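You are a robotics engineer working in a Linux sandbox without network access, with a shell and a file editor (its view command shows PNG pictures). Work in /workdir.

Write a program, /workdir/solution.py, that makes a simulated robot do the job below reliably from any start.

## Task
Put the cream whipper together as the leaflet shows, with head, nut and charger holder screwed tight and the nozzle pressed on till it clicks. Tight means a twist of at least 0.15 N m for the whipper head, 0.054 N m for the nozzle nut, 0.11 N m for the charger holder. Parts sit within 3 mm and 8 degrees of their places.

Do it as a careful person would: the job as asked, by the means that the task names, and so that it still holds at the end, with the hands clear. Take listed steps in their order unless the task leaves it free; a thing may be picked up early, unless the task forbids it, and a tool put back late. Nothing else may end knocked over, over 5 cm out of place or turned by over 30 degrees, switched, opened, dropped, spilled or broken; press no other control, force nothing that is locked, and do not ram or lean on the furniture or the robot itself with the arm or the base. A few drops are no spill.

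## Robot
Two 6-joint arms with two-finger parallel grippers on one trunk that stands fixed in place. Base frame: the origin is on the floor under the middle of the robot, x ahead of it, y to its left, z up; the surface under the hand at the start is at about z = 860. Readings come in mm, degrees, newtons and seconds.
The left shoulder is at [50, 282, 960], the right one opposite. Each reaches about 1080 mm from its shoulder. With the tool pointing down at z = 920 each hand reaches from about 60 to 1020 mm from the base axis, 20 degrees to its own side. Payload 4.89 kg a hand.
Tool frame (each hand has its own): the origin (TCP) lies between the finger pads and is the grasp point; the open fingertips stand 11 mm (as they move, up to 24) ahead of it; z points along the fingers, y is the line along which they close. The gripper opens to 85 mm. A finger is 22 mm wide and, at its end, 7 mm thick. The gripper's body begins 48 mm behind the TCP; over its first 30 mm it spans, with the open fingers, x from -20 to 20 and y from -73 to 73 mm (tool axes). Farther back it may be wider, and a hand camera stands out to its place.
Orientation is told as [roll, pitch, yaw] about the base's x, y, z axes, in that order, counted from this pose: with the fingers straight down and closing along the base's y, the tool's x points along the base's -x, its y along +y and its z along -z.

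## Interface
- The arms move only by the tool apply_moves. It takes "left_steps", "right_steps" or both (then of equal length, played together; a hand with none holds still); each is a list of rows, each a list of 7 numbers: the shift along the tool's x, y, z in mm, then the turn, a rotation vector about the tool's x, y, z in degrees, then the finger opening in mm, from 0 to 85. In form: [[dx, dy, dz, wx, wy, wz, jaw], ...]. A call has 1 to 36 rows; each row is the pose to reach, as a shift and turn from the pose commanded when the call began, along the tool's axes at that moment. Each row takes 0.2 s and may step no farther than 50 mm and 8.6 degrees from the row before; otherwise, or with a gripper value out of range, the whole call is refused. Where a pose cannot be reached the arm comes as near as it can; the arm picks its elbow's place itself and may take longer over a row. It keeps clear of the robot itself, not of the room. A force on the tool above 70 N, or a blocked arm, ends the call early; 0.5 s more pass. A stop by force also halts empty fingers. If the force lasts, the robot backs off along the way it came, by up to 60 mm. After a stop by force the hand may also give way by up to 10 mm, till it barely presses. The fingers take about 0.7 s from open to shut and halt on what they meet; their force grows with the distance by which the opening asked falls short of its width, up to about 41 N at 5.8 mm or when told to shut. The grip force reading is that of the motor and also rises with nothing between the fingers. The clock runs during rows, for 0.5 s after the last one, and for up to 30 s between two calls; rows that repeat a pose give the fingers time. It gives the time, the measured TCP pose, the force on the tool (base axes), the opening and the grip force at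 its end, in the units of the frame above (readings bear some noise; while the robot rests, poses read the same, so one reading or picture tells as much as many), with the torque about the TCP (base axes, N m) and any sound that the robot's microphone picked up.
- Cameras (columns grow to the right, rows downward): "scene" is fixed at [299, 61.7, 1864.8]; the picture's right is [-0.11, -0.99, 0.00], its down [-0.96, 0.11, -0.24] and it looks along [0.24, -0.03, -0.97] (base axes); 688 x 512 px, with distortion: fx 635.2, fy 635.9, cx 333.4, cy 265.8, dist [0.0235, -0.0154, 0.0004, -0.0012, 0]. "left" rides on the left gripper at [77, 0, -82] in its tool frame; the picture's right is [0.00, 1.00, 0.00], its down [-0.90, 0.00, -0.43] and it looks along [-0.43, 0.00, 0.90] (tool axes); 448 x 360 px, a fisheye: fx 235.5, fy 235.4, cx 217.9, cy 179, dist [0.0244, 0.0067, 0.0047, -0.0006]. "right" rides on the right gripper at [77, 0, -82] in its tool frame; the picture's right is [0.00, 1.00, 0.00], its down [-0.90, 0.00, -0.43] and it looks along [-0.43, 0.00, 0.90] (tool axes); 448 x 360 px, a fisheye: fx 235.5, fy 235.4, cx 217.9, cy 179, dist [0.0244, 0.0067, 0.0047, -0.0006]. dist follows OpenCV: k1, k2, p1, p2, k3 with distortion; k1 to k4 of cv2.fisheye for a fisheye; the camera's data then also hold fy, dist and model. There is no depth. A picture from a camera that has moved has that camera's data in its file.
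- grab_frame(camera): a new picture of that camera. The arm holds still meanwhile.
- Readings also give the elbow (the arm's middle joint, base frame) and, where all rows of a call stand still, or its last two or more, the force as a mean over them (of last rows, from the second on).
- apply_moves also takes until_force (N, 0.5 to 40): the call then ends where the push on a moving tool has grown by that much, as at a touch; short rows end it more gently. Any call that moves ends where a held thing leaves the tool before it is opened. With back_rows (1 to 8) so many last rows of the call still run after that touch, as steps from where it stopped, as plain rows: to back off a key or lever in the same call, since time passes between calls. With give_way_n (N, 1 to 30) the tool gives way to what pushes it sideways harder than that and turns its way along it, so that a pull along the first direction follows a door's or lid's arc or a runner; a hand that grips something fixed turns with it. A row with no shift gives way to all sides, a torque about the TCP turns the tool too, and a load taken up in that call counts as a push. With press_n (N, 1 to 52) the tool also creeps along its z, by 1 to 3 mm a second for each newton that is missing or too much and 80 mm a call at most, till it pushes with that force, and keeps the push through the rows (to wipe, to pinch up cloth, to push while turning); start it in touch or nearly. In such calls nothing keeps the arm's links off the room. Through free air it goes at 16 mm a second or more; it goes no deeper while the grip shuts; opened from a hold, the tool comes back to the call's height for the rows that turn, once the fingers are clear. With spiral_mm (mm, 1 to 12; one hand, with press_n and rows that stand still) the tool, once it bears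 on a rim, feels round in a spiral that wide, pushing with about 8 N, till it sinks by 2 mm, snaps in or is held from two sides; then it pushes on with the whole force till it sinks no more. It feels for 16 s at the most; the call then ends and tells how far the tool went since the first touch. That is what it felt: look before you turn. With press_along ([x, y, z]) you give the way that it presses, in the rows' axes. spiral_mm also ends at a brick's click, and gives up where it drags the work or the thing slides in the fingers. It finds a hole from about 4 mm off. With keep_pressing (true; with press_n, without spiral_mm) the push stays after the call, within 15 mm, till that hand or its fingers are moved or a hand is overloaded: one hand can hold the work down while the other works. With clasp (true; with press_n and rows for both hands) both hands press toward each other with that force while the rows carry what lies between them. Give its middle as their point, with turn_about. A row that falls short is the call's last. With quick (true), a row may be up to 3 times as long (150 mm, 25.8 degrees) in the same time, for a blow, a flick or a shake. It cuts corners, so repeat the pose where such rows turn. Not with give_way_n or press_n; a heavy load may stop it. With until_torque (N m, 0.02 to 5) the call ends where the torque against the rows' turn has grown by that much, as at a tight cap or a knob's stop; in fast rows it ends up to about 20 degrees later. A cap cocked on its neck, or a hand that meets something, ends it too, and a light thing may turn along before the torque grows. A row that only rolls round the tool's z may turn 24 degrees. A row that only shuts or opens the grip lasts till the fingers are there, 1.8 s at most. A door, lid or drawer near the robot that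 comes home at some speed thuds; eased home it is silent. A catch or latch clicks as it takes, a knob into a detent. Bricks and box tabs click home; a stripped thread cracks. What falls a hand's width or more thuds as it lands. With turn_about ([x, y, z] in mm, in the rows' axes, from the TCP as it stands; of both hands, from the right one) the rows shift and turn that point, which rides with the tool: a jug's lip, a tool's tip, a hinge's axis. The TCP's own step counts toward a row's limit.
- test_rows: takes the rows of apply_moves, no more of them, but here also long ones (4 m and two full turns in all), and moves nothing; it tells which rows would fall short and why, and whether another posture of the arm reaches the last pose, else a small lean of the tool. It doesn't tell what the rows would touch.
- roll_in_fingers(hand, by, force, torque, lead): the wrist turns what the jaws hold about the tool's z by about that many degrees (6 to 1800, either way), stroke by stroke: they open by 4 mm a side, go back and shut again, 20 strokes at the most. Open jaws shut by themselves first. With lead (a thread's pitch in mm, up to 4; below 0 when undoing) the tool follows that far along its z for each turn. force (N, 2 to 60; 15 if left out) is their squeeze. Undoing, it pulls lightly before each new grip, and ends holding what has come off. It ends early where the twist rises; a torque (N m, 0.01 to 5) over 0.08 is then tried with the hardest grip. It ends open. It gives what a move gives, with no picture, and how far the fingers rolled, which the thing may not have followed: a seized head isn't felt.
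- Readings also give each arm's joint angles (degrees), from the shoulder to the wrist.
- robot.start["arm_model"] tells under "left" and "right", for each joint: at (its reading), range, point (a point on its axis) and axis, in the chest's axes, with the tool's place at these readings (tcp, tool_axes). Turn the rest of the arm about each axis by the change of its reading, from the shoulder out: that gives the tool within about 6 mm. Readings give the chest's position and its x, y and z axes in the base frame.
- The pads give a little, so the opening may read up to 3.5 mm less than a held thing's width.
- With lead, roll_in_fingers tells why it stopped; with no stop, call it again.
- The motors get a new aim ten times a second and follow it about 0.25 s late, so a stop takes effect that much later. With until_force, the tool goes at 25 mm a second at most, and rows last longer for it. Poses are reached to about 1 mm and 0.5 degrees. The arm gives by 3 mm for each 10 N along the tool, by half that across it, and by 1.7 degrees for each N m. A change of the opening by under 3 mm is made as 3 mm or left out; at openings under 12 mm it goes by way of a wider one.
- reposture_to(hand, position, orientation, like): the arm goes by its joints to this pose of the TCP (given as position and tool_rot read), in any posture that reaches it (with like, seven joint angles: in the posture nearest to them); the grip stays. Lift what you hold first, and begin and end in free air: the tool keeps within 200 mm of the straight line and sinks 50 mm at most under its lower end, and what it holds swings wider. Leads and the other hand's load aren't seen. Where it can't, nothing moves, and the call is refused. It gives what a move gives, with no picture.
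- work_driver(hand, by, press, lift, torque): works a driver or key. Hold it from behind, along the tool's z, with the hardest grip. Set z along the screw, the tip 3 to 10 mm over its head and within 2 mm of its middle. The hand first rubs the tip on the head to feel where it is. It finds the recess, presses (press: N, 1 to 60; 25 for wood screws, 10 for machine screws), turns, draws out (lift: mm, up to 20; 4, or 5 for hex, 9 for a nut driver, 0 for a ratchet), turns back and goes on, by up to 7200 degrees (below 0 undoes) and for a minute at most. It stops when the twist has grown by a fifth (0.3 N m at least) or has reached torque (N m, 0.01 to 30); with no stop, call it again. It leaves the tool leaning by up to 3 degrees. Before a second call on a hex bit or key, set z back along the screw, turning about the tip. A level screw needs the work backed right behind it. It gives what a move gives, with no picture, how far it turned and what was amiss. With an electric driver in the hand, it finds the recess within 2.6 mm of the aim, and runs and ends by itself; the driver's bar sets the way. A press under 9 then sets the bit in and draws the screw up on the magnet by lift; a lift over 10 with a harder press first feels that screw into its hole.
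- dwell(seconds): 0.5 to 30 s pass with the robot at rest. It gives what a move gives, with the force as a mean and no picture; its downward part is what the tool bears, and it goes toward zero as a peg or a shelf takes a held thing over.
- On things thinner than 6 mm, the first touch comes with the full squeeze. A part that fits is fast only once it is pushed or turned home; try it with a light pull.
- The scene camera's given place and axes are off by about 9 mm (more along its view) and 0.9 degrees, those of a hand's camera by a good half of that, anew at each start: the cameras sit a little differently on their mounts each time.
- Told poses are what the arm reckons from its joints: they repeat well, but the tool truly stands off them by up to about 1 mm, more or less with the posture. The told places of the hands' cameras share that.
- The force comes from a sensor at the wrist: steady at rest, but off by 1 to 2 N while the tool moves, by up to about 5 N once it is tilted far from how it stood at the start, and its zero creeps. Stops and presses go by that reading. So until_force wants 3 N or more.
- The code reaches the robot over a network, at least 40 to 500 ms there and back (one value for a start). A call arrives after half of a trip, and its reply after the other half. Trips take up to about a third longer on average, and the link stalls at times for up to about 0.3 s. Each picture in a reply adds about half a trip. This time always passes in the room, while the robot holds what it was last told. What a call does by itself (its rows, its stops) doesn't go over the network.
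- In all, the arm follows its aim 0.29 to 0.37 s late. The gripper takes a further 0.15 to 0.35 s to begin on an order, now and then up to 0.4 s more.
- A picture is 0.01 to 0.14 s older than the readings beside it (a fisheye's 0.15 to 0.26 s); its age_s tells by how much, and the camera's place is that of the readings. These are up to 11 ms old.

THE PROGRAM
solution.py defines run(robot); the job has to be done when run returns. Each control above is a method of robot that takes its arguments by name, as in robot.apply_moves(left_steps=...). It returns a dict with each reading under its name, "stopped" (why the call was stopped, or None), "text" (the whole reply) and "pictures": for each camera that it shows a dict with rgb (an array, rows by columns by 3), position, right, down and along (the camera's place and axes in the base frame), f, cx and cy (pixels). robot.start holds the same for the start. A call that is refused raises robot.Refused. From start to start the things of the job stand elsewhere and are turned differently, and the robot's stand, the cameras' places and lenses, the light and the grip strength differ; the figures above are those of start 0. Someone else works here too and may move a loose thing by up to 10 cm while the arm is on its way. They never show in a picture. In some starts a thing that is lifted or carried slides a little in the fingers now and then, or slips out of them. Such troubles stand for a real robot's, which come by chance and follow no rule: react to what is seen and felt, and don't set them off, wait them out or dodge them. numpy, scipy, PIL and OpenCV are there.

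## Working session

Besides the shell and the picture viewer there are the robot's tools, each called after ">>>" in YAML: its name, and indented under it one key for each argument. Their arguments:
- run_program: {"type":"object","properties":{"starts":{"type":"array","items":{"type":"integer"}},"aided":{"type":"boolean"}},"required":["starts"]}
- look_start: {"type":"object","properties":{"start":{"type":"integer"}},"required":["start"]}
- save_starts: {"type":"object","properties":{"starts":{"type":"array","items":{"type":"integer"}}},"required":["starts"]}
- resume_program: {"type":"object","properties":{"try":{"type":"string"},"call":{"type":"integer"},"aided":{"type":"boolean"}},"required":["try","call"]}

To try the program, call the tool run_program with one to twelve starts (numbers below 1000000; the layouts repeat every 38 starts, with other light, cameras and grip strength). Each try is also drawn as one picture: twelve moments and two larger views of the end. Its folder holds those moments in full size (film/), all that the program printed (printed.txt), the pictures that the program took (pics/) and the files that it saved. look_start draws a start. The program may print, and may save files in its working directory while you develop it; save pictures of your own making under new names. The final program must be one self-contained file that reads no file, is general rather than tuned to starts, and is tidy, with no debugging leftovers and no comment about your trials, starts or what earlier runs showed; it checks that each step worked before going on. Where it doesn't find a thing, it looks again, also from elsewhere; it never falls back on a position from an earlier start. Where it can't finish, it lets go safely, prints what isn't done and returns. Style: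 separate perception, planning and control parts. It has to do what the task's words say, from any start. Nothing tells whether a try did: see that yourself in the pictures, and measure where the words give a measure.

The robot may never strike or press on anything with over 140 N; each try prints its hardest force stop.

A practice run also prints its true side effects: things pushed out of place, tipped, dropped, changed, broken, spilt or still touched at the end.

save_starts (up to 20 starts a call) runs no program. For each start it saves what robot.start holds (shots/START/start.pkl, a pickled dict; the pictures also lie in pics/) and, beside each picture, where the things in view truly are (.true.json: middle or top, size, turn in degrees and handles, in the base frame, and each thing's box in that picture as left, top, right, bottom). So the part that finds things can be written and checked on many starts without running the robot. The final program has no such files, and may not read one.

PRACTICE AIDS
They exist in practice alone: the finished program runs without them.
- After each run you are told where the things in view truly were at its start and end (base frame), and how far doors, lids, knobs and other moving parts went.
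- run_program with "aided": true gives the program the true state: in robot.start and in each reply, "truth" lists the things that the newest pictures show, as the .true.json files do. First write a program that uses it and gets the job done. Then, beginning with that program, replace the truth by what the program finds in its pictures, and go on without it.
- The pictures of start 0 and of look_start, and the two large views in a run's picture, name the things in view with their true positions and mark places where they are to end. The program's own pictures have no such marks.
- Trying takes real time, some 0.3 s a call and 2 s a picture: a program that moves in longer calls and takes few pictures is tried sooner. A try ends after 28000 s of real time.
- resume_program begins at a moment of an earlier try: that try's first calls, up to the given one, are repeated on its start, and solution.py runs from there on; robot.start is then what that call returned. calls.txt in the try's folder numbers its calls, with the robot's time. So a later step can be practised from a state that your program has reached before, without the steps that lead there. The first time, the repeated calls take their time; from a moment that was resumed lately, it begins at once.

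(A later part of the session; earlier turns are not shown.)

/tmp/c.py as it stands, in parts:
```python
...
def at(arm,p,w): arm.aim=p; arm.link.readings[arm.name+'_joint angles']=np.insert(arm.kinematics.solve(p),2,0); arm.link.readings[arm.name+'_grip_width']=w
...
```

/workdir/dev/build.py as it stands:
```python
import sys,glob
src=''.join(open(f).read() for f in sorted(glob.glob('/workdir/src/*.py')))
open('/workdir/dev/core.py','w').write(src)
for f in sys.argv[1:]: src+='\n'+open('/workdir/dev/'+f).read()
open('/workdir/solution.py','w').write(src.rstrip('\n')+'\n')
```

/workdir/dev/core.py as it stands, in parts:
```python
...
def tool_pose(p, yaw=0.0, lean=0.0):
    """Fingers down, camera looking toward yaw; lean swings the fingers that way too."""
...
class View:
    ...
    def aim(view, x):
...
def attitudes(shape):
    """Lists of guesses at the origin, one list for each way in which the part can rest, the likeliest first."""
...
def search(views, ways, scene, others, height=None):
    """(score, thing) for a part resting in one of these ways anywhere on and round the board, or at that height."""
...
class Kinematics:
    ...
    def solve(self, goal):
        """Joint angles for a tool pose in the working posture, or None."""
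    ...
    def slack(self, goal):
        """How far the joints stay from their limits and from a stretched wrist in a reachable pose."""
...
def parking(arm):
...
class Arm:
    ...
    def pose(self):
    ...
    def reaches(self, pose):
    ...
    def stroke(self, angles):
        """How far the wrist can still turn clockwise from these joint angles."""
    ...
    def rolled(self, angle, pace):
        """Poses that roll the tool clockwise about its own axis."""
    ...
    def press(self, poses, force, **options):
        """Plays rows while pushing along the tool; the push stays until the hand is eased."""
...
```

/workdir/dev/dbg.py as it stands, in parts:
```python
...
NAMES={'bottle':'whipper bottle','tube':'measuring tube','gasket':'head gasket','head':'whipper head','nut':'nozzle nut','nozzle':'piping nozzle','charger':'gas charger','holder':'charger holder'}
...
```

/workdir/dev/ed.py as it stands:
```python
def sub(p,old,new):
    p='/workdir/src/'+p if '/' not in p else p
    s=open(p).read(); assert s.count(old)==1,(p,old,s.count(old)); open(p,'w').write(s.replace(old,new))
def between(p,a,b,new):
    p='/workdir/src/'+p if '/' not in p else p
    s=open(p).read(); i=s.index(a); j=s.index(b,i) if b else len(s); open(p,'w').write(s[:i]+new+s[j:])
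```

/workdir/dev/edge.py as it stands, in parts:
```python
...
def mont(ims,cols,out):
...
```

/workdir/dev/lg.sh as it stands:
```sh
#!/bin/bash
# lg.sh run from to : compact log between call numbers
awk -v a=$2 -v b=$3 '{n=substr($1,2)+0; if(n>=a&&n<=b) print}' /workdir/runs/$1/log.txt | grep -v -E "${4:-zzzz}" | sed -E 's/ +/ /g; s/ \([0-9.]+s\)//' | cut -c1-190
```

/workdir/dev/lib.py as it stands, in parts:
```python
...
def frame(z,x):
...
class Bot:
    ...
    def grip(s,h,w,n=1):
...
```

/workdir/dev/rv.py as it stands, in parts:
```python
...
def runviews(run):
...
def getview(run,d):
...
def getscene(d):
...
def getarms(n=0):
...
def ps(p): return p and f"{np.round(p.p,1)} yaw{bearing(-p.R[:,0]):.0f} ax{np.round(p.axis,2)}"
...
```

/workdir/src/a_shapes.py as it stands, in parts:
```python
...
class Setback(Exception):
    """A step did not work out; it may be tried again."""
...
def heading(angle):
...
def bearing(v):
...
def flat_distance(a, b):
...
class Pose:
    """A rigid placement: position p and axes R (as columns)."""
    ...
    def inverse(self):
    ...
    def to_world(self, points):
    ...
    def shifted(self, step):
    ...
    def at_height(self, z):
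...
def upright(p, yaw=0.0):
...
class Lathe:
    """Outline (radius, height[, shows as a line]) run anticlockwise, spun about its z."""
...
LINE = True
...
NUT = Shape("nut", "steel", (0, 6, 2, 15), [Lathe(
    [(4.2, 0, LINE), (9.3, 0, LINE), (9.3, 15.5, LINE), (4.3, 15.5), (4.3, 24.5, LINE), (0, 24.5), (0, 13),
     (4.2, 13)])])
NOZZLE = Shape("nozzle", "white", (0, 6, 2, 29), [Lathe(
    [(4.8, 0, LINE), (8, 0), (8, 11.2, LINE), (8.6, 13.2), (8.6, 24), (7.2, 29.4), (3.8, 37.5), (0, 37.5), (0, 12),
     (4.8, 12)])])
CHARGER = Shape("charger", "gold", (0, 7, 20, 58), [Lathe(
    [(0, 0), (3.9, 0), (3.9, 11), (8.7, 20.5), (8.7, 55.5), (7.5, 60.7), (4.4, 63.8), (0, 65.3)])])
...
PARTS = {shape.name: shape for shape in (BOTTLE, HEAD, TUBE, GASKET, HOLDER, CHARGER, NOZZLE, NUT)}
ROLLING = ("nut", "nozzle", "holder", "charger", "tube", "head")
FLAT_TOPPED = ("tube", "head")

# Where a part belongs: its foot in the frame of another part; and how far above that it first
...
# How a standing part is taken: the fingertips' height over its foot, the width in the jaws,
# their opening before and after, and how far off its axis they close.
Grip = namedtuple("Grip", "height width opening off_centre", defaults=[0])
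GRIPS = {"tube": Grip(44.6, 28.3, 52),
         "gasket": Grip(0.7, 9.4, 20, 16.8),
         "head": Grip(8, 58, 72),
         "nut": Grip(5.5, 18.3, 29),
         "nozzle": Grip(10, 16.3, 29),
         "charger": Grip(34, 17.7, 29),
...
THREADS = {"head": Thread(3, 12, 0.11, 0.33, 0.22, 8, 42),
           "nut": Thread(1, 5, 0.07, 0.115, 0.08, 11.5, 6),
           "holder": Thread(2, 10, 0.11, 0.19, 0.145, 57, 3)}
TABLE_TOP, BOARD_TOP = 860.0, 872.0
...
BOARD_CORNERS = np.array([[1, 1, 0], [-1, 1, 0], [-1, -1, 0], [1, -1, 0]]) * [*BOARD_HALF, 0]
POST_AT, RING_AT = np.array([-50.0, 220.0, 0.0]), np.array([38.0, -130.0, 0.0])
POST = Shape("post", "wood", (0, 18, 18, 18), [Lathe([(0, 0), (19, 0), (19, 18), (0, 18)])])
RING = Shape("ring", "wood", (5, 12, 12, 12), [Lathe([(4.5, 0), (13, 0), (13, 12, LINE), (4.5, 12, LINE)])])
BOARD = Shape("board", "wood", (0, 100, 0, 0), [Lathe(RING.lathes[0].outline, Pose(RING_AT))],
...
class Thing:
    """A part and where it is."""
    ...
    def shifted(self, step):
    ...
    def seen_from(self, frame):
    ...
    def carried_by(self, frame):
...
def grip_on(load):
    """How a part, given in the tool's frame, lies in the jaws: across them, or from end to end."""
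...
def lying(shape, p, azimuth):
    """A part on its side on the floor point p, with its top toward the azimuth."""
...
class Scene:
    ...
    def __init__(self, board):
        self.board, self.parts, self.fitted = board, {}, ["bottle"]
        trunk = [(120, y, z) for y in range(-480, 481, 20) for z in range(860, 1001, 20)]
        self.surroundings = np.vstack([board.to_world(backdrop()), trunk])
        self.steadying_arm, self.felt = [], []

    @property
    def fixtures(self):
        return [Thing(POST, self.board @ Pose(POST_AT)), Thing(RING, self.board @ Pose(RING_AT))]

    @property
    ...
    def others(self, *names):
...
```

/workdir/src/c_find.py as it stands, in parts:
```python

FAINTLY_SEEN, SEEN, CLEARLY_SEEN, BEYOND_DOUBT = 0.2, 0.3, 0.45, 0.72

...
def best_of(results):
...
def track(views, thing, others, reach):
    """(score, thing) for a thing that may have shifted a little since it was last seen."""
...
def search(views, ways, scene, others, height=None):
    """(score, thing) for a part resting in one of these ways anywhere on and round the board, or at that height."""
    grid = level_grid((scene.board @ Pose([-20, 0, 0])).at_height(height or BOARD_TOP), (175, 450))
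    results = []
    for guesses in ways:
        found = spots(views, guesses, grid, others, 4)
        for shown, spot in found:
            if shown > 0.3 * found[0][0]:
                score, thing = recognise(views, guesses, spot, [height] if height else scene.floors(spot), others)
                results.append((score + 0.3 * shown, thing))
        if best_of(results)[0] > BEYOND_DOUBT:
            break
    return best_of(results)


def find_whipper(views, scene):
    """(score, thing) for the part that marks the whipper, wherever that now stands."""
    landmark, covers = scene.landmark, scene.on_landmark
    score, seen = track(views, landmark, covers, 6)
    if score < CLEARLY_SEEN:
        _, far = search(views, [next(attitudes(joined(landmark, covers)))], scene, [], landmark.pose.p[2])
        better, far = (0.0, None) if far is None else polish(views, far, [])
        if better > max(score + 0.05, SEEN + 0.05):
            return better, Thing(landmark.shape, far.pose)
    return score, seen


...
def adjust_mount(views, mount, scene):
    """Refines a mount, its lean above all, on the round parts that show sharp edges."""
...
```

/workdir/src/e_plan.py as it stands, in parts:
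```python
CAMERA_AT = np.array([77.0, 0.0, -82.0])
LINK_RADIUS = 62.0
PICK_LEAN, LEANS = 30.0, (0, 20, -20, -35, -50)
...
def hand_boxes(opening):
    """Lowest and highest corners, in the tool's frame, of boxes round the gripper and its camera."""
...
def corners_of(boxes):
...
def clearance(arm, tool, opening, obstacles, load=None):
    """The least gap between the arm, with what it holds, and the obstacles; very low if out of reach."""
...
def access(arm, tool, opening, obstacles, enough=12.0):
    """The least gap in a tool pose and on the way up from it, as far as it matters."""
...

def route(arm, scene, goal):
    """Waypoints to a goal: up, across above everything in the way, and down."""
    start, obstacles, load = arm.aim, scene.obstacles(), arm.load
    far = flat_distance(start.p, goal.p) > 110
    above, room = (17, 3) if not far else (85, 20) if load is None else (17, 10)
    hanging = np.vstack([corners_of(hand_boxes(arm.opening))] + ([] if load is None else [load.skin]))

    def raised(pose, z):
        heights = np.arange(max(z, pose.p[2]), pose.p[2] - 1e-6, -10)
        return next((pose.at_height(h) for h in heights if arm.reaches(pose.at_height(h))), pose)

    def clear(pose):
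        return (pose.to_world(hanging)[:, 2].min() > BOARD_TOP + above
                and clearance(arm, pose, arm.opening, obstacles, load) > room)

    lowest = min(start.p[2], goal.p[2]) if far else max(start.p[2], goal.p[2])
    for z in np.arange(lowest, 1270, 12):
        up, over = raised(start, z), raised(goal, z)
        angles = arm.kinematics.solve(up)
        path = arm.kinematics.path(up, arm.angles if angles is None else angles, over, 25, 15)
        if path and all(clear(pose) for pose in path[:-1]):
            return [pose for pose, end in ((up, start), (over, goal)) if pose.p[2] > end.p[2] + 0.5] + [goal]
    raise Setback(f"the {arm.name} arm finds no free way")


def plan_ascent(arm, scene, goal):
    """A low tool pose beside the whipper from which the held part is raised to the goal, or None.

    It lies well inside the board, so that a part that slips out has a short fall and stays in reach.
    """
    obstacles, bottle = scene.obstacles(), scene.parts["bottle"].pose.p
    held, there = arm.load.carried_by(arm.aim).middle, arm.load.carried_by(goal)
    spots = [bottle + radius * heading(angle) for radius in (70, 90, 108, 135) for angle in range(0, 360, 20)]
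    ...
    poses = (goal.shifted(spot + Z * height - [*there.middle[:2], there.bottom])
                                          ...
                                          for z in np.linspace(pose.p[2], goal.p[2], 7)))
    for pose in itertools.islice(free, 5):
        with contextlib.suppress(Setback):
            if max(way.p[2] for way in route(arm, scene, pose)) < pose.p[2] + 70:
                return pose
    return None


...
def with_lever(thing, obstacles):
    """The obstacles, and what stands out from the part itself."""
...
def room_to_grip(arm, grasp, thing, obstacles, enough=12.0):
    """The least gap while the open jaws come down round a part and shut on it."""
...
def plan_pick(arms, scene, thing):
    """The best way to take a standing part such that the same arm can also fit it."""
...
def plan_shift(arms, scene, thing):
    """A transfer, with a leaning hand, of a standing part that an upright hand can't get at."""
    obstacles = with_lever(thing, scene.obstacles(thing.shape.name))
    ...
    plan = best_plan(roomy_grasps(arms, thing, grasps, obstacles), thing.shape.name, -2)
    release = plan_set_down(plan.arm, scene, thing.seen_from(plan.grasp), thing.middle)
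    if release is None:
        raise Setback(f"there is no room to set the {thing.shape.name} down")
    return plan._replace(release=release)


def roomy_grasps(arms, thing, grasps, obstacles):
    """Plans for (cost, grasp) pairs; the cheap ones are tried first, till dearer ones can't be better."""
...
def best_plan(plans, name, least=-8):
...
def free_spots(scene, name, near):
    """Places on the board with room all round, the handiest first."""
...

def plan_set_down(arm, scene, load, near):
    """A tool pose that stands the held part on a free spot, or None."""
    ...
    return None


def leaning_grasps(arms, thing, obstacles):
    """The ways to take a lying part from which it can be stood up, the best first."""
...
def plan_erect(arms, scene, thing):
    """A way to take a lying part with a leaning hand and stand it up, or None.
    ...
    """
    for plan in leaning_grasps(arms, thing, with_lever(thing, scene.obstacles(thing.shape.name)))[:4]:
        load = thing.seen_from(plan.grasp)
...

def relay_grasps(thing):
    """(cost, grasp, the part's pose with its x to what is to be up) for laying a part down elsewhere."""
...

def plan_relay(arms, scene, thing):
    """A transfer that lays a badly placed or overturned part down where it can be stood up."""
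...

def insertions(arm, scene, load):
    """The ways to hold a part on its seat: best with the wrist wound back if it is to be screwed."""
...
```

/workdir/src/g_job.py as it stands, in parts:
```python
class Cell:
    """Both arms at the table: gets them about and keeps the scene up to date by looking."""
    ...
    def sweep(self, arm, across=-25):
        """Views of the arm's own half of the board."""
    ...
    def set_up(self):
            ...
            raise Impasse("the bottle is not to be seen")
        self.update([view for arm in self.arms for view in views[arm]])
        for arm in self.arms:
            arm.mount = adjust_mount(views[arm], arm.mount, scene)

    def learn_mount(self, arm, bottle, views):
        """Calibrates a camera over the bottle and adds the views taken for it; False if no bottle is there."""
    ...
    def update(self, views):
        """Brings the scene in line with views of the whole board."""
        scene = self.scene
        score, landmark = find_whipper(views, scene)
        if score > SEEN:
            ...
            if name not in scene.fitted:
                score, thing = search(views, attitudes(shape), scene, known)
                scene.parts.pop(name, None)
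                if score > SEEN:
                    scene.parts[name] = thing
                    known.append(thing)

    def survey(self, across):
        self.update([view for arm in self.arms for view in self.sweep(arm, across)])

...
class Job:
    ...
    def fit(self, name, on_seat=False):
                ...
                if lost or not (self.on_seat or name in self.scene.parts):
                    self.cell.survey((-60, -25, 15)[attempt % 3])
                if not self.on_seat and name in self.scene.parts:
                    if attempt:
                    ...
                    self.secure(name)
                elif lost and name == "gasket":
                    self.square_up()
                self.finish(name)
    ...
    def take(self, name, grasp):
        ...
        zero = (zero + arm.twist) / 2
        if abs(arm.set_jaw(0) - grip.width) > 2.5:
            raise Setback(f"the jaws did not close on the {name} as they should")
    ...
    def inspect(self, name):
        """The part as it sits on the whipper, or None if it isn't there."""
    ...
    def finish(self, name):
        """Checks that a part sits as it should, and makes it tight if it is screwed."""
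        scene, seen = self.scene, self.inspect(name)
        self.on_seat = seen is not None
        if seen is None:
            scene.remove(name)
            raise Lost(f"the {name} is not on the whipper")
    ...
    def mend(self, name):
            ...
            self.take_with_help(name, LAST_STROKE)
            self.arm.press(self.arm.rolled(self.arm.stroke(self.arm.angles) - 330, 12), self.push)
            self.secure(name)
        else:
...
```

```bash
cd /workdir && dev/lg.sh 036_start88 145 181 'search 6 .* (holder|charger|nozzle|nut)|mv . 1 .* w (69|70|71)' | cut -c1-150 | head -24; cat > /tmp/e.py <<'EOF'
exec(open('/workdir/dev/ed.py').read())
sub('a_shapes.py','''# their opening before and after, and how far off its axis they close.
Grip = namedtuple("Grip", "height width opening off_centre", defaults=[0])''','''# their opening before and after, how far that width may be off, and how far off its axis they close.
Grip = namedtuple("Grip", "height width opening slack off_centre", defaults=[2.5, 0])''')
sub('a_shapes.py','Grip(0.7, 9.4, 20, 16.8)','Grip(0.7, 9.4, 20, 4.8, 16.8)')
sub('a_shapes.py','Grip(5.5, 18.3, 29)','Grip(5.5, 18.3, 29, 1.5)')
sub('a_shapes.py','np.array([38.0, -130.0, 0.0])','np.array([42.0, -125.0, 0.0])')
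sub('a_shapes.py','''(5, 12, 12, 12), [Lathe([(4.5, 0), (13, 0), (13, 12, LINE), (4.5, 12, LINE)])])''','''(5, 14, 11, 11), [Lathe([(4.3, 0), (15.3, 0), (15.3, 10.6, LINE), (4.3, 10.6, LINE)])])''')
sub('a_shapes.py','''        self.steadying_arm, self.felt = [], []

    @property
    def fixtures(self):
        return [Thing(POST, self.board @ Pose(POST_AT)), Thing(RING, self.board @ Pose(RING_AT))]
''','''        self.fixtures = [Thing(POST, board @ Pose(POST_AT)), Thing(RING, board @ Pose(RING_AT))]
        self.steadying_arm, self.felt = [], []
''')
sub('c_find.py','FAINTLY_SEEN, SEEN, CLEARLY_SEEN, BEYOND_DOUBT = 0.2, 0.3, 0.45, 0.72','FAINTLY_SEEN, SEEN, CLEARLY_SEEN = 0.2, 0.3, 0.45')
sub('c_find.py','''        if best_of(results)[0] > BEYOND_DOUBT:
            break
''','')
sub('c_find.py','''def find_whipper(views, scene):''','''def find_fixtures(views, scene):
    """The post, told by the gasket while that lies on it, and the wooden ring."""
    post, ring = scene.fixtures
    gasket = scene.parts.get("gasket", post)
    if flat_distance(gasket.pose.p, post.pose.p) < 25:
        post = Thing(POST, gasket.pose.at_height(BOARD_TOP))
    score, seen = track(views, ring, scene.others("ring"), 18)
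    return [post, seen if score > SEEN else ring]


def find_whipper(views, scene):''')
sub('g_job.py','''            arm.mount = adjust_mount(views[arm], arm.mount, scene)
''','''            arm.mount = adjust_mount(views[arm], arm.mount, scene)
        scene.fixtures = find_fixtures(every_view, scene)
''')
sub('g_job.py','''        self.update([view for arm in self.arms for view in views[arm]])
''','''        every_view = [view for arm in self.arms for view in views[arm]]
        self.update(every_view)
''')
sub('g_job.py','- grip.width) > 2.5:','- grip.width) > grip.slack:')
EOF
python3 /tmp/e.py; python3 dev/build.py dbg.py log.py
cat > dev/sv.py <<'EOF'
# replays every survey of the given runs and prints wrong finds
exec(open('/workdir/dev/rv.py').read())
import re
for run in sys.argv[1:]:
    run=run.rstrip('/').split('/')[-1]; V=runviews(run); log=open(f'/workdir/runs/{run}/log.txt').read()
    for n,k in sorted({(int(a),int(b)) for a,b in re.findall(r'\[(\d+) \d+\] find_whipper (\d+) ',log)})[:4]:
        ds=[d for d in V.values() if d['n']<=n][-k:]; nxt=next((d for d in V.values() if d['n']>n),ds[-1])
        mounts={}
        for d in V.values():
            if np.any(d['mount']): mounts[d['arm']]=d['mount']
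        if len(mounts)<2:
            ms=[np.array(x.split(),float) for x in re.findall(r'adjust_mount \[(.*?)\]',log)]; mounts=dict(left=ms[0],right=ms[1])
        vs=[getview(run,dict(d,mount=mounts[d['arm']])) for d in ds]; s=getscene(ds[-1] if k<10 else nxt); T=ds[-1]['truth']
        c=Cell.__new__(Cell); c.scene=s; t0=time.time(); c.update(vs); out=[]
        for name in PARTS:
            if name in s.fitted or NAMES[name] not in T: continue
            g=T[NAMES[name]]; t=s.parts.get(name)
            if t is None:
                if 850<g['centre'][2]<950: out.append(f'{name} MISSED')
                continue
            d=flat_distance(t.middle+(t.pose.R[:,1]*8 if name=='head' else 0),g['centre'])
            if d>3 or (name!='gasket' and t.standing!=(g['tilt']<20)): out.append(f"{name} d{d:.0f} {'st' if t.standing else 'ly'}/{g['tilt']}")
        print(run,n,k,f'{time.time()-t0:.0f}s',out,flush=True)
EOF
(python3 dev/sv.py runs/036_start{49,51,54,76,77} > /tmp/o1 2>&1 &); python3 dev/sv.py runs/036_start{80,82,83,86,88} > /tmp/o2 2>&1; sleep 20; cat /tmp/o1 /tmp/o2
```

```text
[145 292] mv l 1 [449.5, 19.6, 1057.8] 134.2 F [0.0, 0.2, -0.5] Tz 0.0 w 66.3 
[145 292] INJECTED DROP head [449.5, 19.6, 1057.8]
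[146 294] TRUTH measuring tube [449.0, 20.0, 991.0] -> [451.0, 18.0, 991.0] tilt 0
[146 294] TRUTH head gasket [449.0, 18.0, 1011.0] -> [452.0, 16.0, 1011.0] tilt 0
[146 294] mv l 1 [449.1, 20.3, 1067.2] 133.8 F [-4.2, 2.7, 22.2] Tz 0.0 w 0.0 
[146 294] !! in insert the head has slipped out
[146 294] > free_hands
[147 296] mv l 5 [449.3, 19.4, 1099.2] 133.9 F [-0.3, 0.0, -0.2] Tz 0.0 w 0.0 stopped in row 4 (left hand): the held thing 
[147 296] > survey
[160 312] find_whipper 6 0.11 gasket [ 449. 19.6 1008.6] yaw0 tilt0.0 | true d[-2. 2.6] z[1009.0, 1013.0] tilt0
[160 312] search 6 0.34 head [ 494.6 -236.9 900.8] az-37 | true d[ 44.6 -250.1] z[977.0, 1060.0] tilt32
[160 312] > fit gasket
[160 312] > finish gasket
[166 352] find_whipper [164, 166] 0.12 gasket [ 448.9 19.6 1008.6] yaw0 tilt0.0 | true d[-2.1 2.6] z[1009.0, 1013.0] tilt0
[166 352] !! in finish the gasket is not on the whipper
[166 352] > free_hands
[167 354] > survey
[180 368] find_whipper 6 0.19 tube [448. 26.7 965. ] yaw-15 tilt0.0 | true d[-2. 7.7] z[965.0, 1017.0] tilt0
[180 368] search 6 0.34 head [ 495.5 -237.6 900.8] az-36 | true d[ 43.7 -251.6] z[977.0, 1061.0] tilt32
[180 368] search 6 0.00 None
[180 368] > square_up
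036_start49 30 12 35s []
036_start49 147 6 14s []
036_start49 199 6 21s []
036_start49 329 6 22s ['nut d4 st/90']
036_start51 29 12 32s []
036_start51 90 6 18s ['nut d4 st/90']
036_start51 164 6 23s ['nut d4 st/90']
036_start51 322 6 6s ['nut d267 ly/0']
036_start54 32 12 39s []
036_start54 115 6 12s []
036_start54 151 6 11s []
036_start54 184 6 11s []
036_start76 30 12 35s []
036_start76 55 6 20s []
036_start76 168 6 21s []
036_start76 206 6 25s []
036_start77 31 12 51s []
036_start77 110 6 15s []
036_start77 149 6 25s []
036_start77 179 6 16s ['holder d5 ly/90']
036_start80 29 12 51s []
036_start80 62 6 21s ['nut d5 st/90']
036_start80 142 6 12s ['nut d5 st/90']
036_start80 187 6 10s []
036_start82 29 12 52s []
036_start82 63 6 25s []
036_start82 161 6 16s ['holder d4 ly/89']
036_start82 327 6 6s []
036_start83 29 12 39s []
036_start83 111 6 15s []
036_start83 185 6 14s []
036_start83 342 6 8s ['nut d5 st/90']
036_start86 29 12 48s []
036_start86 129 6 13s []
036_start86 253 6 9s []
036_start86 492 6 7s []
036_start88 29 12 43s []
036_start88 63 6 25s []
036_start88 160 6 26s ['head d254 ly/32']
036_start88 180 6 22s ['head d254 ly/32']
```

```bash
cd /workdir && cat > /tmp/e.py <<'EOF'
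exec(open('/workdir/dev/ed.py').read())
between('e_plan.py','def route(arm, scene, goal):','def plan_ascent','''def find_way(arm, scene, start, goal, opening, load, ceiling=1270):
    """Waypoints to a goal: up, across over or round everything in the way, and down; None if there are none.

    A held part is rather taken round a thing than high over it.
    """
    obstacles, far = scene.obstacles(load and load.shape.name), flat_distance(start.p, goal.p) > 110
    above, room = (17, 3) if not far else (85, 20) if load is None else (17, 10)
    hanging = np.vstack([corners_of(hand_boxes(opening))] + ([] if load is None else [load.skin]))
    sideways = heading(bearing(goal.p - start.p) + 90)

    def raised(pose, z):
        heights = np.arange(max(z, pose.p[2]), pose.p[2] - 1e-6, -10)
        return next((pose.at_height(h) for h in heights if arm.reaches(pose.at_height(h))), pose)

    def clear(pose):
        return (pose.to_world(hanging)[:, 2].min() > BOARD_TOP + above
                and clearance(arm, pose, opening, obstacles, load) > room)

    def leg(first, last):
        angles = arm.kinematics.solve(first)
        return arm.kinematics.path(first, arm.angles if angles is None else angles, last, 25, 15)

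    heights = np.arange((min if far else max)(start.p[2], goal.p[2]), ceiling, 12)
    ways = [(z, z, 0, 0) for z in heights]
    ways += [(z + abs(aside) / 5 + (400 if load is None else 40), z, aside, share)
             for z in heights[1::3] for aside in (60, -60, 120, -120) for share in (0.5, 0.2, 0.8)]
    for _, z, aside, share in sorted(ways):
        up, over = raised(start, z), raised(goal, z)
        path, detour = leg(up, over), []
        if path and aside:
            detour = [path[int(share * len(path))].at_height(z).shifted(sideways * aside)]
            if not arm.reaches(detour[0]) or load and scene.leeway(load.carried_by(detour[0]).middle) < 35:
                continue
            path = leg(up, detour[0]) + leg(detour[0], over)
        if path and all(clear(pose) for pose in path[:-1]):
            return [up] * int(up.p[2] > start.p[2] + 0.5) + detour + [over] * int(over.p[2] > goal.p[2] + 0.5) + [goal]
    return None


def route(arm, scene, goal):
    way = find_way(arm, scene, arm.aim, goal, arm.opening, arm.load)
    if way is None:
        raise Setback(f"the {arm.name} arm finds no free way")
    return way


def first_transfer(plans, scene, thing):
    """The first of some transfers in which the part can be carried low, else at all; or None."""
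    seen = []
    for ceiling, plan in itertools.chain(((BOARD_TOP + 140, plan) for plan in itertools.islice(plans, 8)),
                                         ((1270, plan) for plan in seen)):
        load = thing.seen_from(plan.grasp)
        start, goal = (pose.shifted(Z * 20) for pose in (plan.grasp, plan.release))
        if find_way(plan.arm, scene, start, goal, grip_on(load).width, load, ceiling):
            return plan
        seen += [plan] * (ceiling < 1270)
    return None


''')
between('e_plan.py','def first_transfer','def plan_ascent','''def best_transfer(plans, scene, thing):
    """The first of some transfers in which the part can be carried low, else high; or None."""
    def can_carry(plan, ceiling):
        load, (start, goal) = thing.seen_from(plan.grasp), (pose.shifted(Z * 20) for pose in plan[2:])
        return find_way(plan.arm, scene, start, goal, grip_on(load).width, load, ceiling)

    rounds = zip(itertools.tee(itertools.islice(plans, 8)), (BOARD_TOP + 140, CEILING))
    return next((plan for some, ceiling in rounds for plan in some if can_carry(plan, ceiling)), None)


''')
sub('e_plan.py','opening, load, ceiling=1270):','opening, load, ceiling=CEILING):')
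sub('e_plan.py','LINK_RADIUS = 62.0','LINK_RADIUS, CEILING = 62.0, 1270.0')
sub('e_plan.py','''    for pose in itertools.islice(free, 5):
        with contextlib.suppress(Setback):
            if max(way.p[2] for way in route(arm, scene, pose)) < pose.p[2] + 70:
                return pose
    return None
''','''    return next((pose for pose in itertools.islice(free, 5) if arm.aim.p[2] < pose.p[2] + 70
                 and find_way(arm, scene, arm.aim, pose, arm.opening, arm.load, pose.p[2] + 70)), None)
''')
sub('e_plan.py','''    release = plan_set_down(plan.arm, scene, thing.seen_from(plan.grasp), thing.middle)
    if release is None:
        raise Setback(f"there is no room to set the {thing.shape.name} down")
    return plan._replace(release=release)
''','''    return best_transfer(set_downs(plan, scene, thing), scene, thing)
''')
sub('e_plan.py','''of a standing part that an upright hand can't get at."""''','''of a standing part that an upright hand can't get at; or None."""''')
between('e_plan.py','def plan_set_down','def leaning_grasps','''def set_downs(plan, scene, thing):
    """The transfers that stand a part, taken in this way, on a free spot; the handiest first."""
    arm, name, load = plan.arm, thing.shape.name, thing.seen_from(plan.grasp)
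    obstacles = scene.obstacles(name)
    for spot in free_spots(scene, name, thing.middle):
        poses = [upright(spot, yaw) @ load.pose.inverse() for yaw in range(0, 360, 15)]
        for pose in sorted(filter(arm.reaches, poses), key=arm.kinematics.slack, reverse=True):
            if (access(arm, pose, GRIPS[name].opening, obstacles) > 8 and arm.kinematics.slack(pose) > 15
                    and arm.reaches(pose.shifted(Z * 150))):
                yield plan._replace(release=pose)
                break


''')
between('e_plan.py','    for plan in leaning_grasps(arms, thing, with_lever(thing, scene.obstacles(thing.shape.name)))[:4]:','def relay_grasps','''    plans = leaning_grasps(arms, thing, with_lever(thing, scene.obstacles(thing.shape.name)))[:4]
    if thing.shape is CHARGER:
        return next((plan for plan in plans for way in insertions(plan.arm, scene, thing.seen_from(plan.grasp))
                     if way.merit > 4), None)
    transfers = (way for plan in plans for way in itertools.islice(set_downs(plan, scene, thing), 3))
    return best_transfer(transfers, scene, thing)


''')
between('e_plan.py','def plan_relay','def insertions','''def lay_downs(arms, scene, thing):
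    """The transfers that lay a badly placed or overturned part down where it can be stood up."""
    name, obstacles, grasps = thing.shape.name, scene.obstacles(thing.shape.name), relay_grasps(thing)
    plan = best_plan(roomy_grasps(arms, thing, [way[:2] for way in grasps], with_lever(thing, obstacles)), name, -2)
    hold = next(frame.inverse() @ grasp for _, grasp, frame in grasps if grasp is plan.grasp)
    for spot in free_spots(scene, name, thing.middle):
        for azimuth in scene.board.yaw + np.array([0, 45, -45, 90, -90, 135, -135, 180]):
            laid = [lying(thing.shape, spot, azimuth + error) for error in (0, 12, -12)]
            if (room_to_grip(plan.arm, laid[0].pose @ hold, laid[0], obstacles) > 8
                    and all(leaning_grasps(arms, outcome, obstacles) for outcome in laid)):
                yield plan._replace(release=laid[0].pose @ hold)
                break


def at_the_edge(scene):
    """The small parts that could roll off the board, the nearest to its edge first."""
    leeway = {name: scene.leeway(thing.middle) for name, thing in scene.parts.items()
              if not thing.standing or name in LOOK_ALIKES}
    return [name for name in sorted(leeway, key=leeway.get) if -3 < leeway[name] < 16]


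def plan_handling(arms, scene, name):
    """The next thing to do with a loose part so that it ends standing in a hand."""
    thing = scene.parts[name]
    if thing.standing:
        plan = plan_pick(arms, scene, thing) or plan_shift(arms, scene, thing)
    else:
        plan = None if thing.upside_down else plan_erect(arms, scene, thing)
        plan = plan or best_transfer(lay_downs(arms, scene, thing), scene, thing)
    if plan is None:
        raise Setback(f"there is no room to set the {name} down")
    return plan


''')
sub('a_shapes.py','FLAT_TOPPED = ("tube", "head")','FLAT_TOPPED = ("tube", "head")\nLOOK_ALIKES = {"nut": "nozzle", "nozzle": "nut"}')
EOF
python3 /tmp/e.py; grep -n "def bring_in" -A10 src/g_job.py
```

```text
178:    def bring_in(self):
179-        """Takes parts that lie at the board's very edge further in, before a jolt rolls them off."""
180-        for name in at_the_edge(self.scene):
181-            try:
182-                self.handle(name)
183-            except Setback as setback:
184-                print(f"{name}: {setback}")
185-            self.free_hands()
186-
187-    def fit(self, name, on_seat=False):
188-        self.on_seat, lost = on_seat, False
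```

```bash
cd /workdir && cat > /tmp/e.py <<'EOF'
exec(open('/workdir/dev/ed.py').read())
sub('a_shapes.py','\nLOOK_ALIKES = {"nut": "nozzle", "nozzle": "nut"}','')
sub('e_plan.py','''    """The small parts that could roll off the board, the nearest to its edge first."""''','''    """The parts that could roll off the board, the nearest to its edge first; small ones may only seem to stand."""''')
sub('e_plan.py','or name in LOOK_ALIKES}','or thing.shape in (NUT, NOZZLE)}')
sub('g_job.py','''            self.arm.press(self.arm.rolled(self.arm.stroke(self.arm.angles) - 330, 12), self.push)
''','''            back = self.arm.rolled(self.arm.stroke(self.arm.angles) - 330, 12)
            self.arm.press(back, self.push, until_torque=THREADS[name].tight)
''')
sub('g_job.py','''                elif lost and name == "gasket":
''','''                elif name == "gasket" and (lost or on_seat):
''')
sub('g_job.py','''                    self.cell.survey((-60, -25, 15)[attempt % 3])
''','''                    scores = self.cell.survey((-60, -25, 15)[attempt % 3])
                    self.on_seat = scores.get(name, 0) < CLEARLY_SEEN and attempt % 2 == 1
''')
sub('g_job.py','''        self.update([view for arm in self.arms for view in self.sweep(arm, across)])''','''        return self.update([view for arm in self.arms for view in self.sweep(arm, across)])''')
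sub('g_job.py','''        """Brings the scene in line with views of the whole board."""
        scene = self.scene
''','''        """Brings the scene in line with views of the whole board; returns how well each loose part shows."""
        scene, scores = self.scene, {}
''')
sub('g_job.py','''                score, thing = search(views, attitudes(shape), scene, known)
                scene.parts.pop(name, None)
                if score > SEEN:
                    scene.parts[name] = thing
                    known.append(thing)
''','''                scores[name], thing = search(views, attitudes(shape), scene, known)
                scene.parts.pop(name, None)
                if scores[name] > SEEN:
                    scene.parts[name] = thing
                    known.append(thing)
        return scores
''')
EOF
python3 /tmp/e.py; sed -n '/    def fit(/,/def check_part/p' src/g_job.py
```

```text
    def fit(self, name, on_seat=False):
        self.on_seat, lost = on_seat, False
        for attempt in range(self.TRIES):
            try:
                if lost or not (self.on_seat or name in self.scene.parts):
                    scores = self.cell.survey((-60, -25, 15)[attempt % 3])
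                    self.on_seat = scores.get(name, 0) < CLEARLY_SEEN and attempt % 2 == 1
                if not self.on_seat and name in self.scene.parts:
                    if attempt:
                        self.check_part_beneath()
                    self.fetch(name)
                    self.insert(name)
                    self.secure(name)
                elif name == "gasket" and (lost or on_seat):
                    self.square_up()
                self.finish(name)
                return
            except Setback as setback:
                print(f"{name}: {setback}")
                lost = isinstance(setback, Lost) or (attempt > 1 and not self.on_seat)
                self.free_hands()
        raise Impasse(f"the {name} could not be fitted")

    def check_part_beneath(self):
```

```bash
cd /workdir && cat > /tmp/e.py <<'EOF'
exec(open('/workdir/dev/ed.py').read())
sub('g_job.py','''                    scores = self.cell.survey((-60, -25, 15)[attempt % 3])
                    self.on_seat = scores.get(name, 0) < CLEARLY_SEEN and attempt % 2 == 1
''','''                    doubtful = self.cell.survey((-60, -25, 15)[attempt % 3]).get(name, 0) < CLEARLY_SEEN
                    self.on_seat = self.on_seat or (doubtful and attempt % 2 == 1)
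''')
sub('g_job.py','''        scene, seen = self.scene, self.inspect(name)
        self.on_seat = seen is not None
        if seen is None:
''','''        self.on_seat = True
        scene, seen = self.scene, self.inspect(name)
        if seen is None:
            self.on_seat = False
''')
EOF
python3 /tmp/e.py; python3 dev/build.py dbg.py log.py; dev/lg.sh 036_start49 147 316 'search 6 .* (holder|charger|nozzle|nut)|mv . 1 .* w (69|70|71)|gasket|track .* tube' | cut -c1-160 | grep -v 'until_for=3.0' | head -70
```

```text
[147 338] search 6 0.81 head [472.9 166. 914.6] az0 | true d[-0. 1.] z[868.0, 916.0] tilt177
[154 369] > handle head
[154 369] plan_handling head right merit 4.6 [460.8 171. 906.6] yaw157 ax[ 0.8 -0.33 -0.5 ] -> [455.2 237.8 913.9] yaw-0 ax[ 0.5 0. -0.87]
[163 394] recognise [159, 161, 163] 0.29 head [473. 164.8 872. ] yaw-121 tilt0.0 | true d[5.9 3.7] z[868.0, 916.0] tilt177
[163 394] recognise [159, 161, 163] 0.35 head [462.5 160.5 900.8] az36 | true d[5.1 6.3] z[868.0, 916.0] tilt177
[163 394] recognise [159, 161, 163] 0.63 head [473.1 165.6 914.6] az0 | true d[0.2 0.7] z[868.0, 916.0] tilt177
[163 394] plan_handling head right merit 4.6 [461. 170.6 906.6] yaw158 ax[ 0.8 -0.33 -0.5 ] -> [455.2 237.8 913.9] yaw-0 ax[ 0.5 0. -0.87]
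[164 407] !! in handle the right arm was held up
[164 407] > free_hands
[169 419] > handle head
[169 419] plan_handling head right merit 4.6 [461. 170.6 906.6] yaw158 ax[ 0.8 -0.33 -0.5 ] -> [455.2 237.8 913.9] yaw-0 ax[ 0.5 0. -0.87]
[175 435] recognise [171, 173, 175] 0.29 head [476.1 172.3 872. ] yaw134 tilt0.0 | true d[-3.7 9.7] z[868.0, 916.0] tilt177
[175 435] recognise [171, 173, 175] 0.35 head [462.6 160.3 900.8] az36 | true d[5.2 6.1] z[868.0, 916.0] tilt177
[175 435] recognise [171, 173, 175] 0.64 head [473.2 165.9 914.6] az0 | true d[0.2 1. ] z[868.0, 916.0] tilt177
[175 435] plan_handling head right merit 4.6 [461.1 170.9 906.6] yaw157 ax[ 0.8 -0.33 -0.5 ] -> [455.2 237.8 913.9] yaw-0 ax[ 0.5 0. -0.87]
[180 447] track [180] 0.64 head [472.6 165.7 914.6] az0 | true d[-4.5 1.3] z[868.0, 916.0] tilt177
[181 450] mv r 9 until_for=6 [460.9, 170.6, 926.9] 157.8 F [0.4, 0.0, 1.6] Tz -0.14 w 70.1 
[182 453] mv r 1 [460.6, 170.7, 927.3] 157.7 F [0.4, 0.4, 1.8] Tz -0.15 w 57.3 
[183 454] mv r 5 [460.6, 170.2, 945.5] 157.6 F [-1.0, -0.3, 2.2] Tz -0.14 w 12.5 stopped in row 4 (right hand): the held thing
[183 454] !! in handle the head has slipped out
[183 454] > free_hands
[184 456] TRUTH whipper head [480.0, 168.0, 900.0] -> [482.0, 175.0, 892.0] tilt 177
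[184 456] mv r 1 [460.7, 170.2, 945.1] 157.7 F [0.5, 0.6, 0.9] Tz -0.19 w 24.8 
[185 458] > survey
[199 483] search 6 0.82 head [483.1 183.6 914.6] az0 | true d[0.1 0.7] z[868.0, 916.0] tilt177
[204 513] > handle head
[204 513] plan_handling head right merit 4.6 [472.6 191.5 906.6] yaw143 ax[ 0.69 -0.52 -0.5 ] -> [455.2 237.8 913.9] yaw-0 ax[ 0.5 0. -0.87]
[210 529] recognise [206, 208, 210] 0.29 head [484.1 189.3 872. ] yaw45 tilt0.0 | true d[-3.6 20. ] z[868.0, 916.0] tilt177
[210 529] recognise [206, 208, 210] 0.36 head [473.3 179.1 900.8] az36 | true d[8. 6.9] z[868.0, 916.0] tilt177
[210 529] recognise [206, 208, 210] 0.64 head [483.2 183.6 914.6] az0 | true d[0.1 0.7] z[868.0, 916.0] tilt177
[210 529] plan_handling head right merit 4.6 [473. 191.7 906.6] yaw142 ax[ 0.68 -0.54 -0.5 ] -> [455.2 237.8 913.9] yaw-0 ax[ 0.5 0. -0.87]
[212 542] track [212] 0.63 head [483.2 183.9 914.6] az0 | true d[0.1 1. ] z[868.0, 916.0] tilt177
[213 546] mv r 9 until_for=6 [472.8, 192.3, 907.0] 141.8 F [1.1, -0.3, 0.5] Tz -0.19 w 70.4 
[214 548] mv r 1 [472.8, 191.9, 906.8] 141.9 F [1.5, 0.2, 0.6] Tz -0.25 w 58.4 
[215 550] > set_down
[219 562] TRUTH whipper head [469.0, 245.0, 897.0] -> [467.0, 247.0, 896.0] tilt 90
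[219 562] mv r 1 [455.1, 237.4, 915.2] 0.1 F [-0.9, 0.2, 2.0] Tz -0.04 w 72.3 
[220 565] > handle head
[220 565] plan_handling head left merit 7.3 [470. 234.4 921.9] yaw-174 ax[-0.5 0.15 -0.85] -> [475.4 222. 894.1] yaw-50 ax[-0.55 0.66 -0.5 ]
[228 586] recognise [224, 226, 228] 0.30 head [462. 246.4 872. ] yaw135 tilt0.0 | true d[-10.6 -6.3] z[850.0, 942.0] tilt90
[228 586] recognise [224, 226, 228] 0.61 head [445.3 240.9 900.8] az1 | true d[-6.7 0.2] z[850.0, 942.0] tilt90
[228 586] recognise [224, 226, 228] 0.34 head [459. 240.1 914.6] az0 | true d[ -9.3 -14.8] z[850.0, 942.0] tilt90
[228 586] plan_handling head left merit 7.4 [467.4 237.6 921. ] yaw-173 ax[-0.5 0.14 -0.85] -> [474. 221. 894.1] yaw-55 ax[-0.5 0.71 -0.5 ]
[231 601] track [231] 0.41 head [445.9 240.4 900.8] az2 | true d[-6.2 -0.1] z[850.0, 942.0] tilt90
[232 605] mv l 10 until_for=6 [467.3, 237.7, 920.7] -173.3 F [1.4, -2.0, -0.9] Tz -0.11 w 69.6 
[233 608] mv l 1 [467.4, 237.6, 920.8] -173.3 F [1.2, -1.7, -1.1] Tz -0.1 w 57.3 
[234 610] > set_down
[238 622] mv l 1 [473.9, 221.7, 893.5] -54.7 F [2.7, -3.1, -1.5] Tz 0.05 w 72.0 
[239 624] > handle head
[239 624] plan_handling head left merit 13.9 [462.1 238.3 898.6] yaw140 ax[ 0. 0. -1.] -> None
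[247 644] recognise [245, 247] 0.64 head [462.2 238.4 872. ] yaw78 tilt0.0 | true d[0.4 0.1] z[872.0, 916.0] tilt0
[247 644] recognise [245, 247] 0.33 head [455.9 222.3 900.8] az83 | true d[-3.8 -1.9] z[872.0, 916.0] tilt0
[247 644] recognise [245, 247] 0.35 head [455.9 235.2 914.6] az0 | true d[7.1 1.3] z[872.0, 916.0] tilt0
[247 644] plan_handling head left merit 13.9 [462.2 238.4 899.2] yaw140 ax[ 0. 0. -1.] -> None
[249 654] track [249] 0.65 head [462.1 238.9 872. ] yaw78 tilt0.0 | true d[0.2 0.6] z[872.0, 916.0] tilt0
[250 659] mv l 13 until_for=6 [462.6, 238.0, 898.8] 139.8 F [0.7, 0.9, -0.3] Tz 0.03 w 72.0 
[251 662] mv l 1 [462.6, 238.0, 899.0] 139.8 F [0.9, 0.6, -0.5] Tz 0.03 w 57.9 
[252 664] > insert head
[252 664] plan_insertion [ 425.9 53.7 1024. ] yaw137 ax[ 0. 0. -1.]
[252 664] plan_ascent [449.3 186.7 924. ] yaw137 ax[ 0. 0. -1.]
[254 669] TRUTH whipper bottle [429.0, 54.0, 939.0] -> [425.0, 33.0, 946.0] tilt 17
[254 669] TRUTH measuring tube [427.0, 54.0, 991.0] -> [423.0, 16.0, 994.0] tilt 17
[255 671] TRUTH whipper bottle [425.0, 33.0, 946.0] -> [435.0, 30.0, 946.0] tilt 19
[255 671] TRUTH measuring tube [423.0, 16.0, 994.0] -> [438.0, 12.0, 994.0] tilt 19
[256 672] TRUTH whipper bottle [435.0, 30.0, 946.0] -> [435.0, 48.0, 942.0] tilt 6
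[256 672] TRUTH measuring tube [438.0, 12.0, 994.0] -> [438.0, 45.0, 994.0] tilt 6
[258 676] TRUTH measuring tube [438.0, 45.0, 994.0] -> [438.0, 42.0, 994.0] tilt 7
[258 676] = land 16.9
[260 680] = land 16.6
[262 684] = land 16.5
```

```bash
cd /workdir && (python3 dev/pt.py 0 10 0 > /tmp/o1 2>&1 &); python3 dev/pt.py 10 20 0 > /tmp/o2 2>&1; sleep 15; cat /tmp/o1 /tmp/o2; cat >> /tmp/c.py <<'EOF'
print([ps(p) for p in route(R,s,tool_pose([434.8,182.2,927.5],135,-60))])
s=getscene(V[548]); R.load=None; t=time.time(); p=plan_handling([L,R],s,'nozzle'); print(p.arm.name,ps(p.grasp),ps(p.release),time.time()-t)
V=runviews('036_start82'); s=getscene(V[499]); L,R=getarms(82)
at(L,tool_pose([571.6,-136.1,930],1,-35),52); s.parts.pop('nozzle'); print([ps(p) for p in route(L,s,parking(L))])
EOF
python3 /tmp/c.py | tail -3
```

```text
0 | tub:P13^25@70 gas:P2^44@90 hea:P12^67@108S25 nut:EP14^92@108S25 noz:EP14^68@90 cha:P13^55@90 hol:R5EP14^55@108S25 24s
1 noz:E | tub:P14^25@70 gas:P2^37@70 hea:P13^68@108S23 nut:R6EP13^85@108S24 noz:P13^55@90 cha:P14^25@135 hol:R4EP13^92@108S24 29s
2 noz:E | tub:P14^25@70 gas:P4^37@90 hea:P14^80@108S23 nut:EP13^25@108S23 noz:P12^25@108 cha:P15^55@90 hol:EP12^25@90S25 23s
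3 | tub:P12^25@70 gas:P3^37@90 hea:P14^55@108S23 nut:R5EP13^152@108S24 noz:EP13^25@90 cha:P13^25@135 hol:R4EP13^92@90S24 26s
4 | tub:P15^25@70 gas:P5^37@90 hea:P16^55@108S25 nut:EP14^92@135S25 noz:EP14^25@108 cha:P15^67@70 hol:EP14^140@90S25 23s
5 nut:E | tub:P13^25@70 gas:P2^37@70 hea:P12^25@135S23 nut:P15S24 noz:EP15^55@108 cha:P14^25@108 hol:EP14^104@108S24 26s
6 | tub:P13^55@70 gas:P4^37@90 hea:P13^25@135S24 nut:EP13^32@90S25 noz:R3EP13^25@135 cha:P12^103@108 hol:EP13^25@90S25 28s
7 | tub:P14^25@70 gas:P4^37@90 hea:P11^55@108S23 nut:EP12^25@90S24 noz:EP12^55@108 cha:P12^55@90 hol:EP12^25@90S25 22s
8 nut:E | tub:P14^25@108 gas:P4^37@90 hea:P13^67@90S24 nut:P13^104@90S24 noz:R5EP13^55@108 cha:P12^55@135 hol:R5EP12^68@70S25 29s
10 | tub:P13^25@70 gas:P3^37@70 hea:P12^61@108S23 nut:EP14^92@108S24 noz:EP14^25@108 cha:P13^25@135 hol:EP13^25@108S25 22s
11 hol:E | tub:P13^55@90 gas:P4^37@90 hea:P14^25@135S23 nut:R4EP14^55@108S23 noz:EP12^25@108 cha:P12^55@90 hol:P13^32@70S23 30s
12 nut:E | tub:P13^25@108 gas:P2^37@90 hea:P9^68@90S23 nut:P14^32@90S23 noz:EP13^25@108 cha:P12^25@90 hol:EP13^104@90S24 24s
13 | tub:P13^32@70 gas:P3^37@70 hea:P14^55@108S24 nut:R5EP13^25@135S25 noz:EP13^25@90 cha:P13^25@108 hol:EP13^55@135S25 26s
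14 nut:E | tub:P14^25@70 gas:P2^68@90 hea:P11^44@108S23 nut:P12^80@108S24 noz:EP13^25@90 cha:P12^25@108 hol:EP14^92@90S25 23s
15 | tub:P13^25@108 gas:P1^37@108 hea:P12^80@90S25 nut:EP15^55@90S26 noz:R5EP15^55@108 cha:P13^68@90 hol:EP13^25@90S26 21s
16 noz:E | tub:P14^55@70 gas:P1^37@70 hea:P12^25@108S25 nut:EP15S25 noz:P15^25@108 cha:P14^25@108 hol:R5EP15^116@90S25 24s
17 | tub:P14^32@70 gas:P5^37@90 hea:P15^68@108S24 nut:EP13^25@90S24 noz:EP13^25@108 cha:P11^32@90 hol:EP13^25@90S25 19s
18 | tub:P13^25@108 gas:P3^37@90 hea:P14^25@135S23 nut:EP13^116@90S23 noz:EP13^25@108 cha:P12^25@135 hol:EP12^32@90S23 25s
19 | tub:P15^25@108 gas:P4^37@90 hea:P13^25@90S24 nut:R5EP12^32@90S24 noz:EP12^25@135 cha:P14^25@90 hol:EP14^55@108S24 21s
['[474.7 -69.6 967.5] yaw50 ax[ 0.32  0.38 -0.87]', '[404.6 -10.3 967.5] yaw67 ax[ 0.21  0.04 -0.98]', '[434.8 182.2 967.5] yaw135 ax[ 0.61 -0.61 -0.5 ]', '[434.8 182.2 927.5] yaw135 ax[ 0.61 -0.61 -0.5 ]']
right [474.7 -69.6 899.5] yaw50 ax[ 0.32  0.38 -0.87] [434.8 182.2 907.5] yaw135 ax[ 0.61 -0.61 -0.5 ] 1.401965856552124
['[ 571.6 -136.1  990. ] yaw1 ax[-0.57 -0.01 -0.82]', '[ 628.9   39.9 1050. ] yaw-2 ax[-0.44 -0.12 -0.89]', '[ 330.  450. 1200.] yaw-0 ax[ 0.  0. -1.]']
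```

```bash
cd /workdir && head -3 runs/036_start49/calls.txt | cut -c1-300; sed -n '163,166p;176,182p;252,256p' runs/036_start49/calls.txt | cut -c1-330; dev/lg.sh 036_start49 239 256 | cut -c1-170 | grep -v recognise
```

```text
1 0.2 s grab_frame
2 0.9 s grab_frame
3 4.7 s apply_moves
163 394.3 s grab_frame
164 407.4 s apply_moves
165 409.5 s apply_moves
166 413.9 s apply_moves
176 443.0 s apply_moves
177 444.3 s apply_moves
178 445.6 s apply_moves
179 446.9 s apply_moves
180 447.4 s grab_frame
181 450.1 s apply_moves
182 452.7 s apply_moves
252 663.6 s apply_moves
253 665.8 s apply_moves
254 669.3 s apply_moves
255 670.9 s apply_moves
256 672.5 s apply_moves
[239 624] > handle head
[239 624] plan_handling head left merit 13.9 [462.1 238.3 898.6] yaw140 ax[ 0. 0. -1.] -> None
[243 635] find_whipper [241, 243] 0.80 gasket [ 425.5 54.1 1008.6] yaw-45 tilt0.0 | true d[-0.5 0.1] z[1009.0, 1013.0] tilt0
[247 644] plan_handling head left merit 13.9 [462.2 238.4 899.2] yaw140 ax[ 0. 0. -1.] -> None
[249 654] track [249] 0.65 head [462.1 238.9 872. ] yaw78 tilt0.0 | true d[0.2 0.6] z[872.0, 916.0] tilt0
[250 659] mv l 13 until_for=6 [462.6, 238.0, 898.8] 139.8 F [0.7, 0.9, -0.3] Tz 0.03 w 72.0 
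[251 662] mv l 1 [462.6, 238.0, 899.0] 139.8 F [0.9, 0.6, -0.5] Tz 0.03 w 57.9 
[252 664] > insert head
[252 664] plan_insertion [ 425.9 53.7 1024. ] yaw137 ax[ 0. 0. -1.]
[252 664] plan_ascent [449.3 186.7 924. ] yaw137 ax[ 0. 0. -1.]
[254 669] TRUTH whipper bottle [429.0, 54.0, 939.0] -> [425.0, 33.0, 946.0] tilt 17
[254 669] TRUTH measuring tube [427.0, 54.0, 991.0] -> [423.0, 16.0, 994.0] tilt 17
[254 669] TRUTH head gasket [426.0, 54.0, 1011.0] -> [420.0, 10.0, 1014.0] tilt 14
[255 671] TRUTH whipper bottle [425.0, 33.0, 946.0] -> [435.0, 30.0, 946.0] tilt 19
[255 671] TRUTH measuring tube [423.0, 16.0, 994.0] -> [438.0, 12.0, 994.0] tilt 19
[255 671] TRUTH head gasket [420.0, 10.0, 1014.0] -> [440.0, 5.0, 1012.0] tilt 19
[256 672] TRUTH whipper bottle [435.0, 30.0, 946.0] -> [435.0, 48.0, 942.0] tilt 6
[256 672] TRUTH measuring tube [438.0, 12.0, 994.0] -> [438.0, 45.0, 994.0] tilt 6
[256 672] TRUTH head gasket [440.0, 5.0, 1012.0] -> [440.0, 42.0, 1013.0] tilt 6
```

```bash
cd /workdir && cat > /tmp/a.py <<'EOF'
exec(open('/workdir/dev/rv.py').read())
run='036_start49'; V=runviews(run); ims=[]
for n in [k for k in V if 248<k<262]+[180]:
    d=V[n]; v=getview(run,d); print(n,d['arm'],ps(v.tool),{k:(d['truth'][k]['centre'],d['truth'][k]['tilt']) for k in ('whipper head','whipper bottle')})
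    ims.append(v.rgb[:,:,::-1].copy())
mont(ims,3,'/tmp/a.png')
EOF
python3 /tmp/a.py; ls runs/036_start49/film; sed -n '252,260p' runs/036_start49/calls.txt
```

```text
249 left [462.3 238.1 943.9] yaw140 ax[ 0.  0. -1.] {'whipper head': ([454.0, 240.0, 894.0], 0), 'whipper bottle': ([429.0, 54.0, 939.0], 0)}
257 left [ 426.    54.  1058.9] yaw137 ax[ 0.  0. -1.] {'whipper head': ([421.0, 54.0, 1035.0], 32), 'whipper bottle': ([435.0, 48.0, 942.0], 6)}
180 right [461.1 170.8 944.2] yaw158 ax[ 0.8  -0.33 -0.51] {'whipper head': ([474.0, 157.0, 892.0], 177), 'whipper bottle': ([429.0, 54.0, 939.0], 0)}
00_0s.png
01_52s.png
02_106s.png
03_176s.png
04_285s.png
05_453s.png
06_744s.png
07_923s.png
08_1141s.png
09_1409s.png
10_1735s.png
11_2139s.png
252 663.6 s apply_moves
253 665.8 s apply_moves
254 669.3 s apply_moves
255 670.9 s apply_moves
256 672.5 s apply_moves
257 672.9 s grab_frame
258 675.6 s apply_moves
259 677.3 s apply_moves
260 679.7 s apply_moves
```

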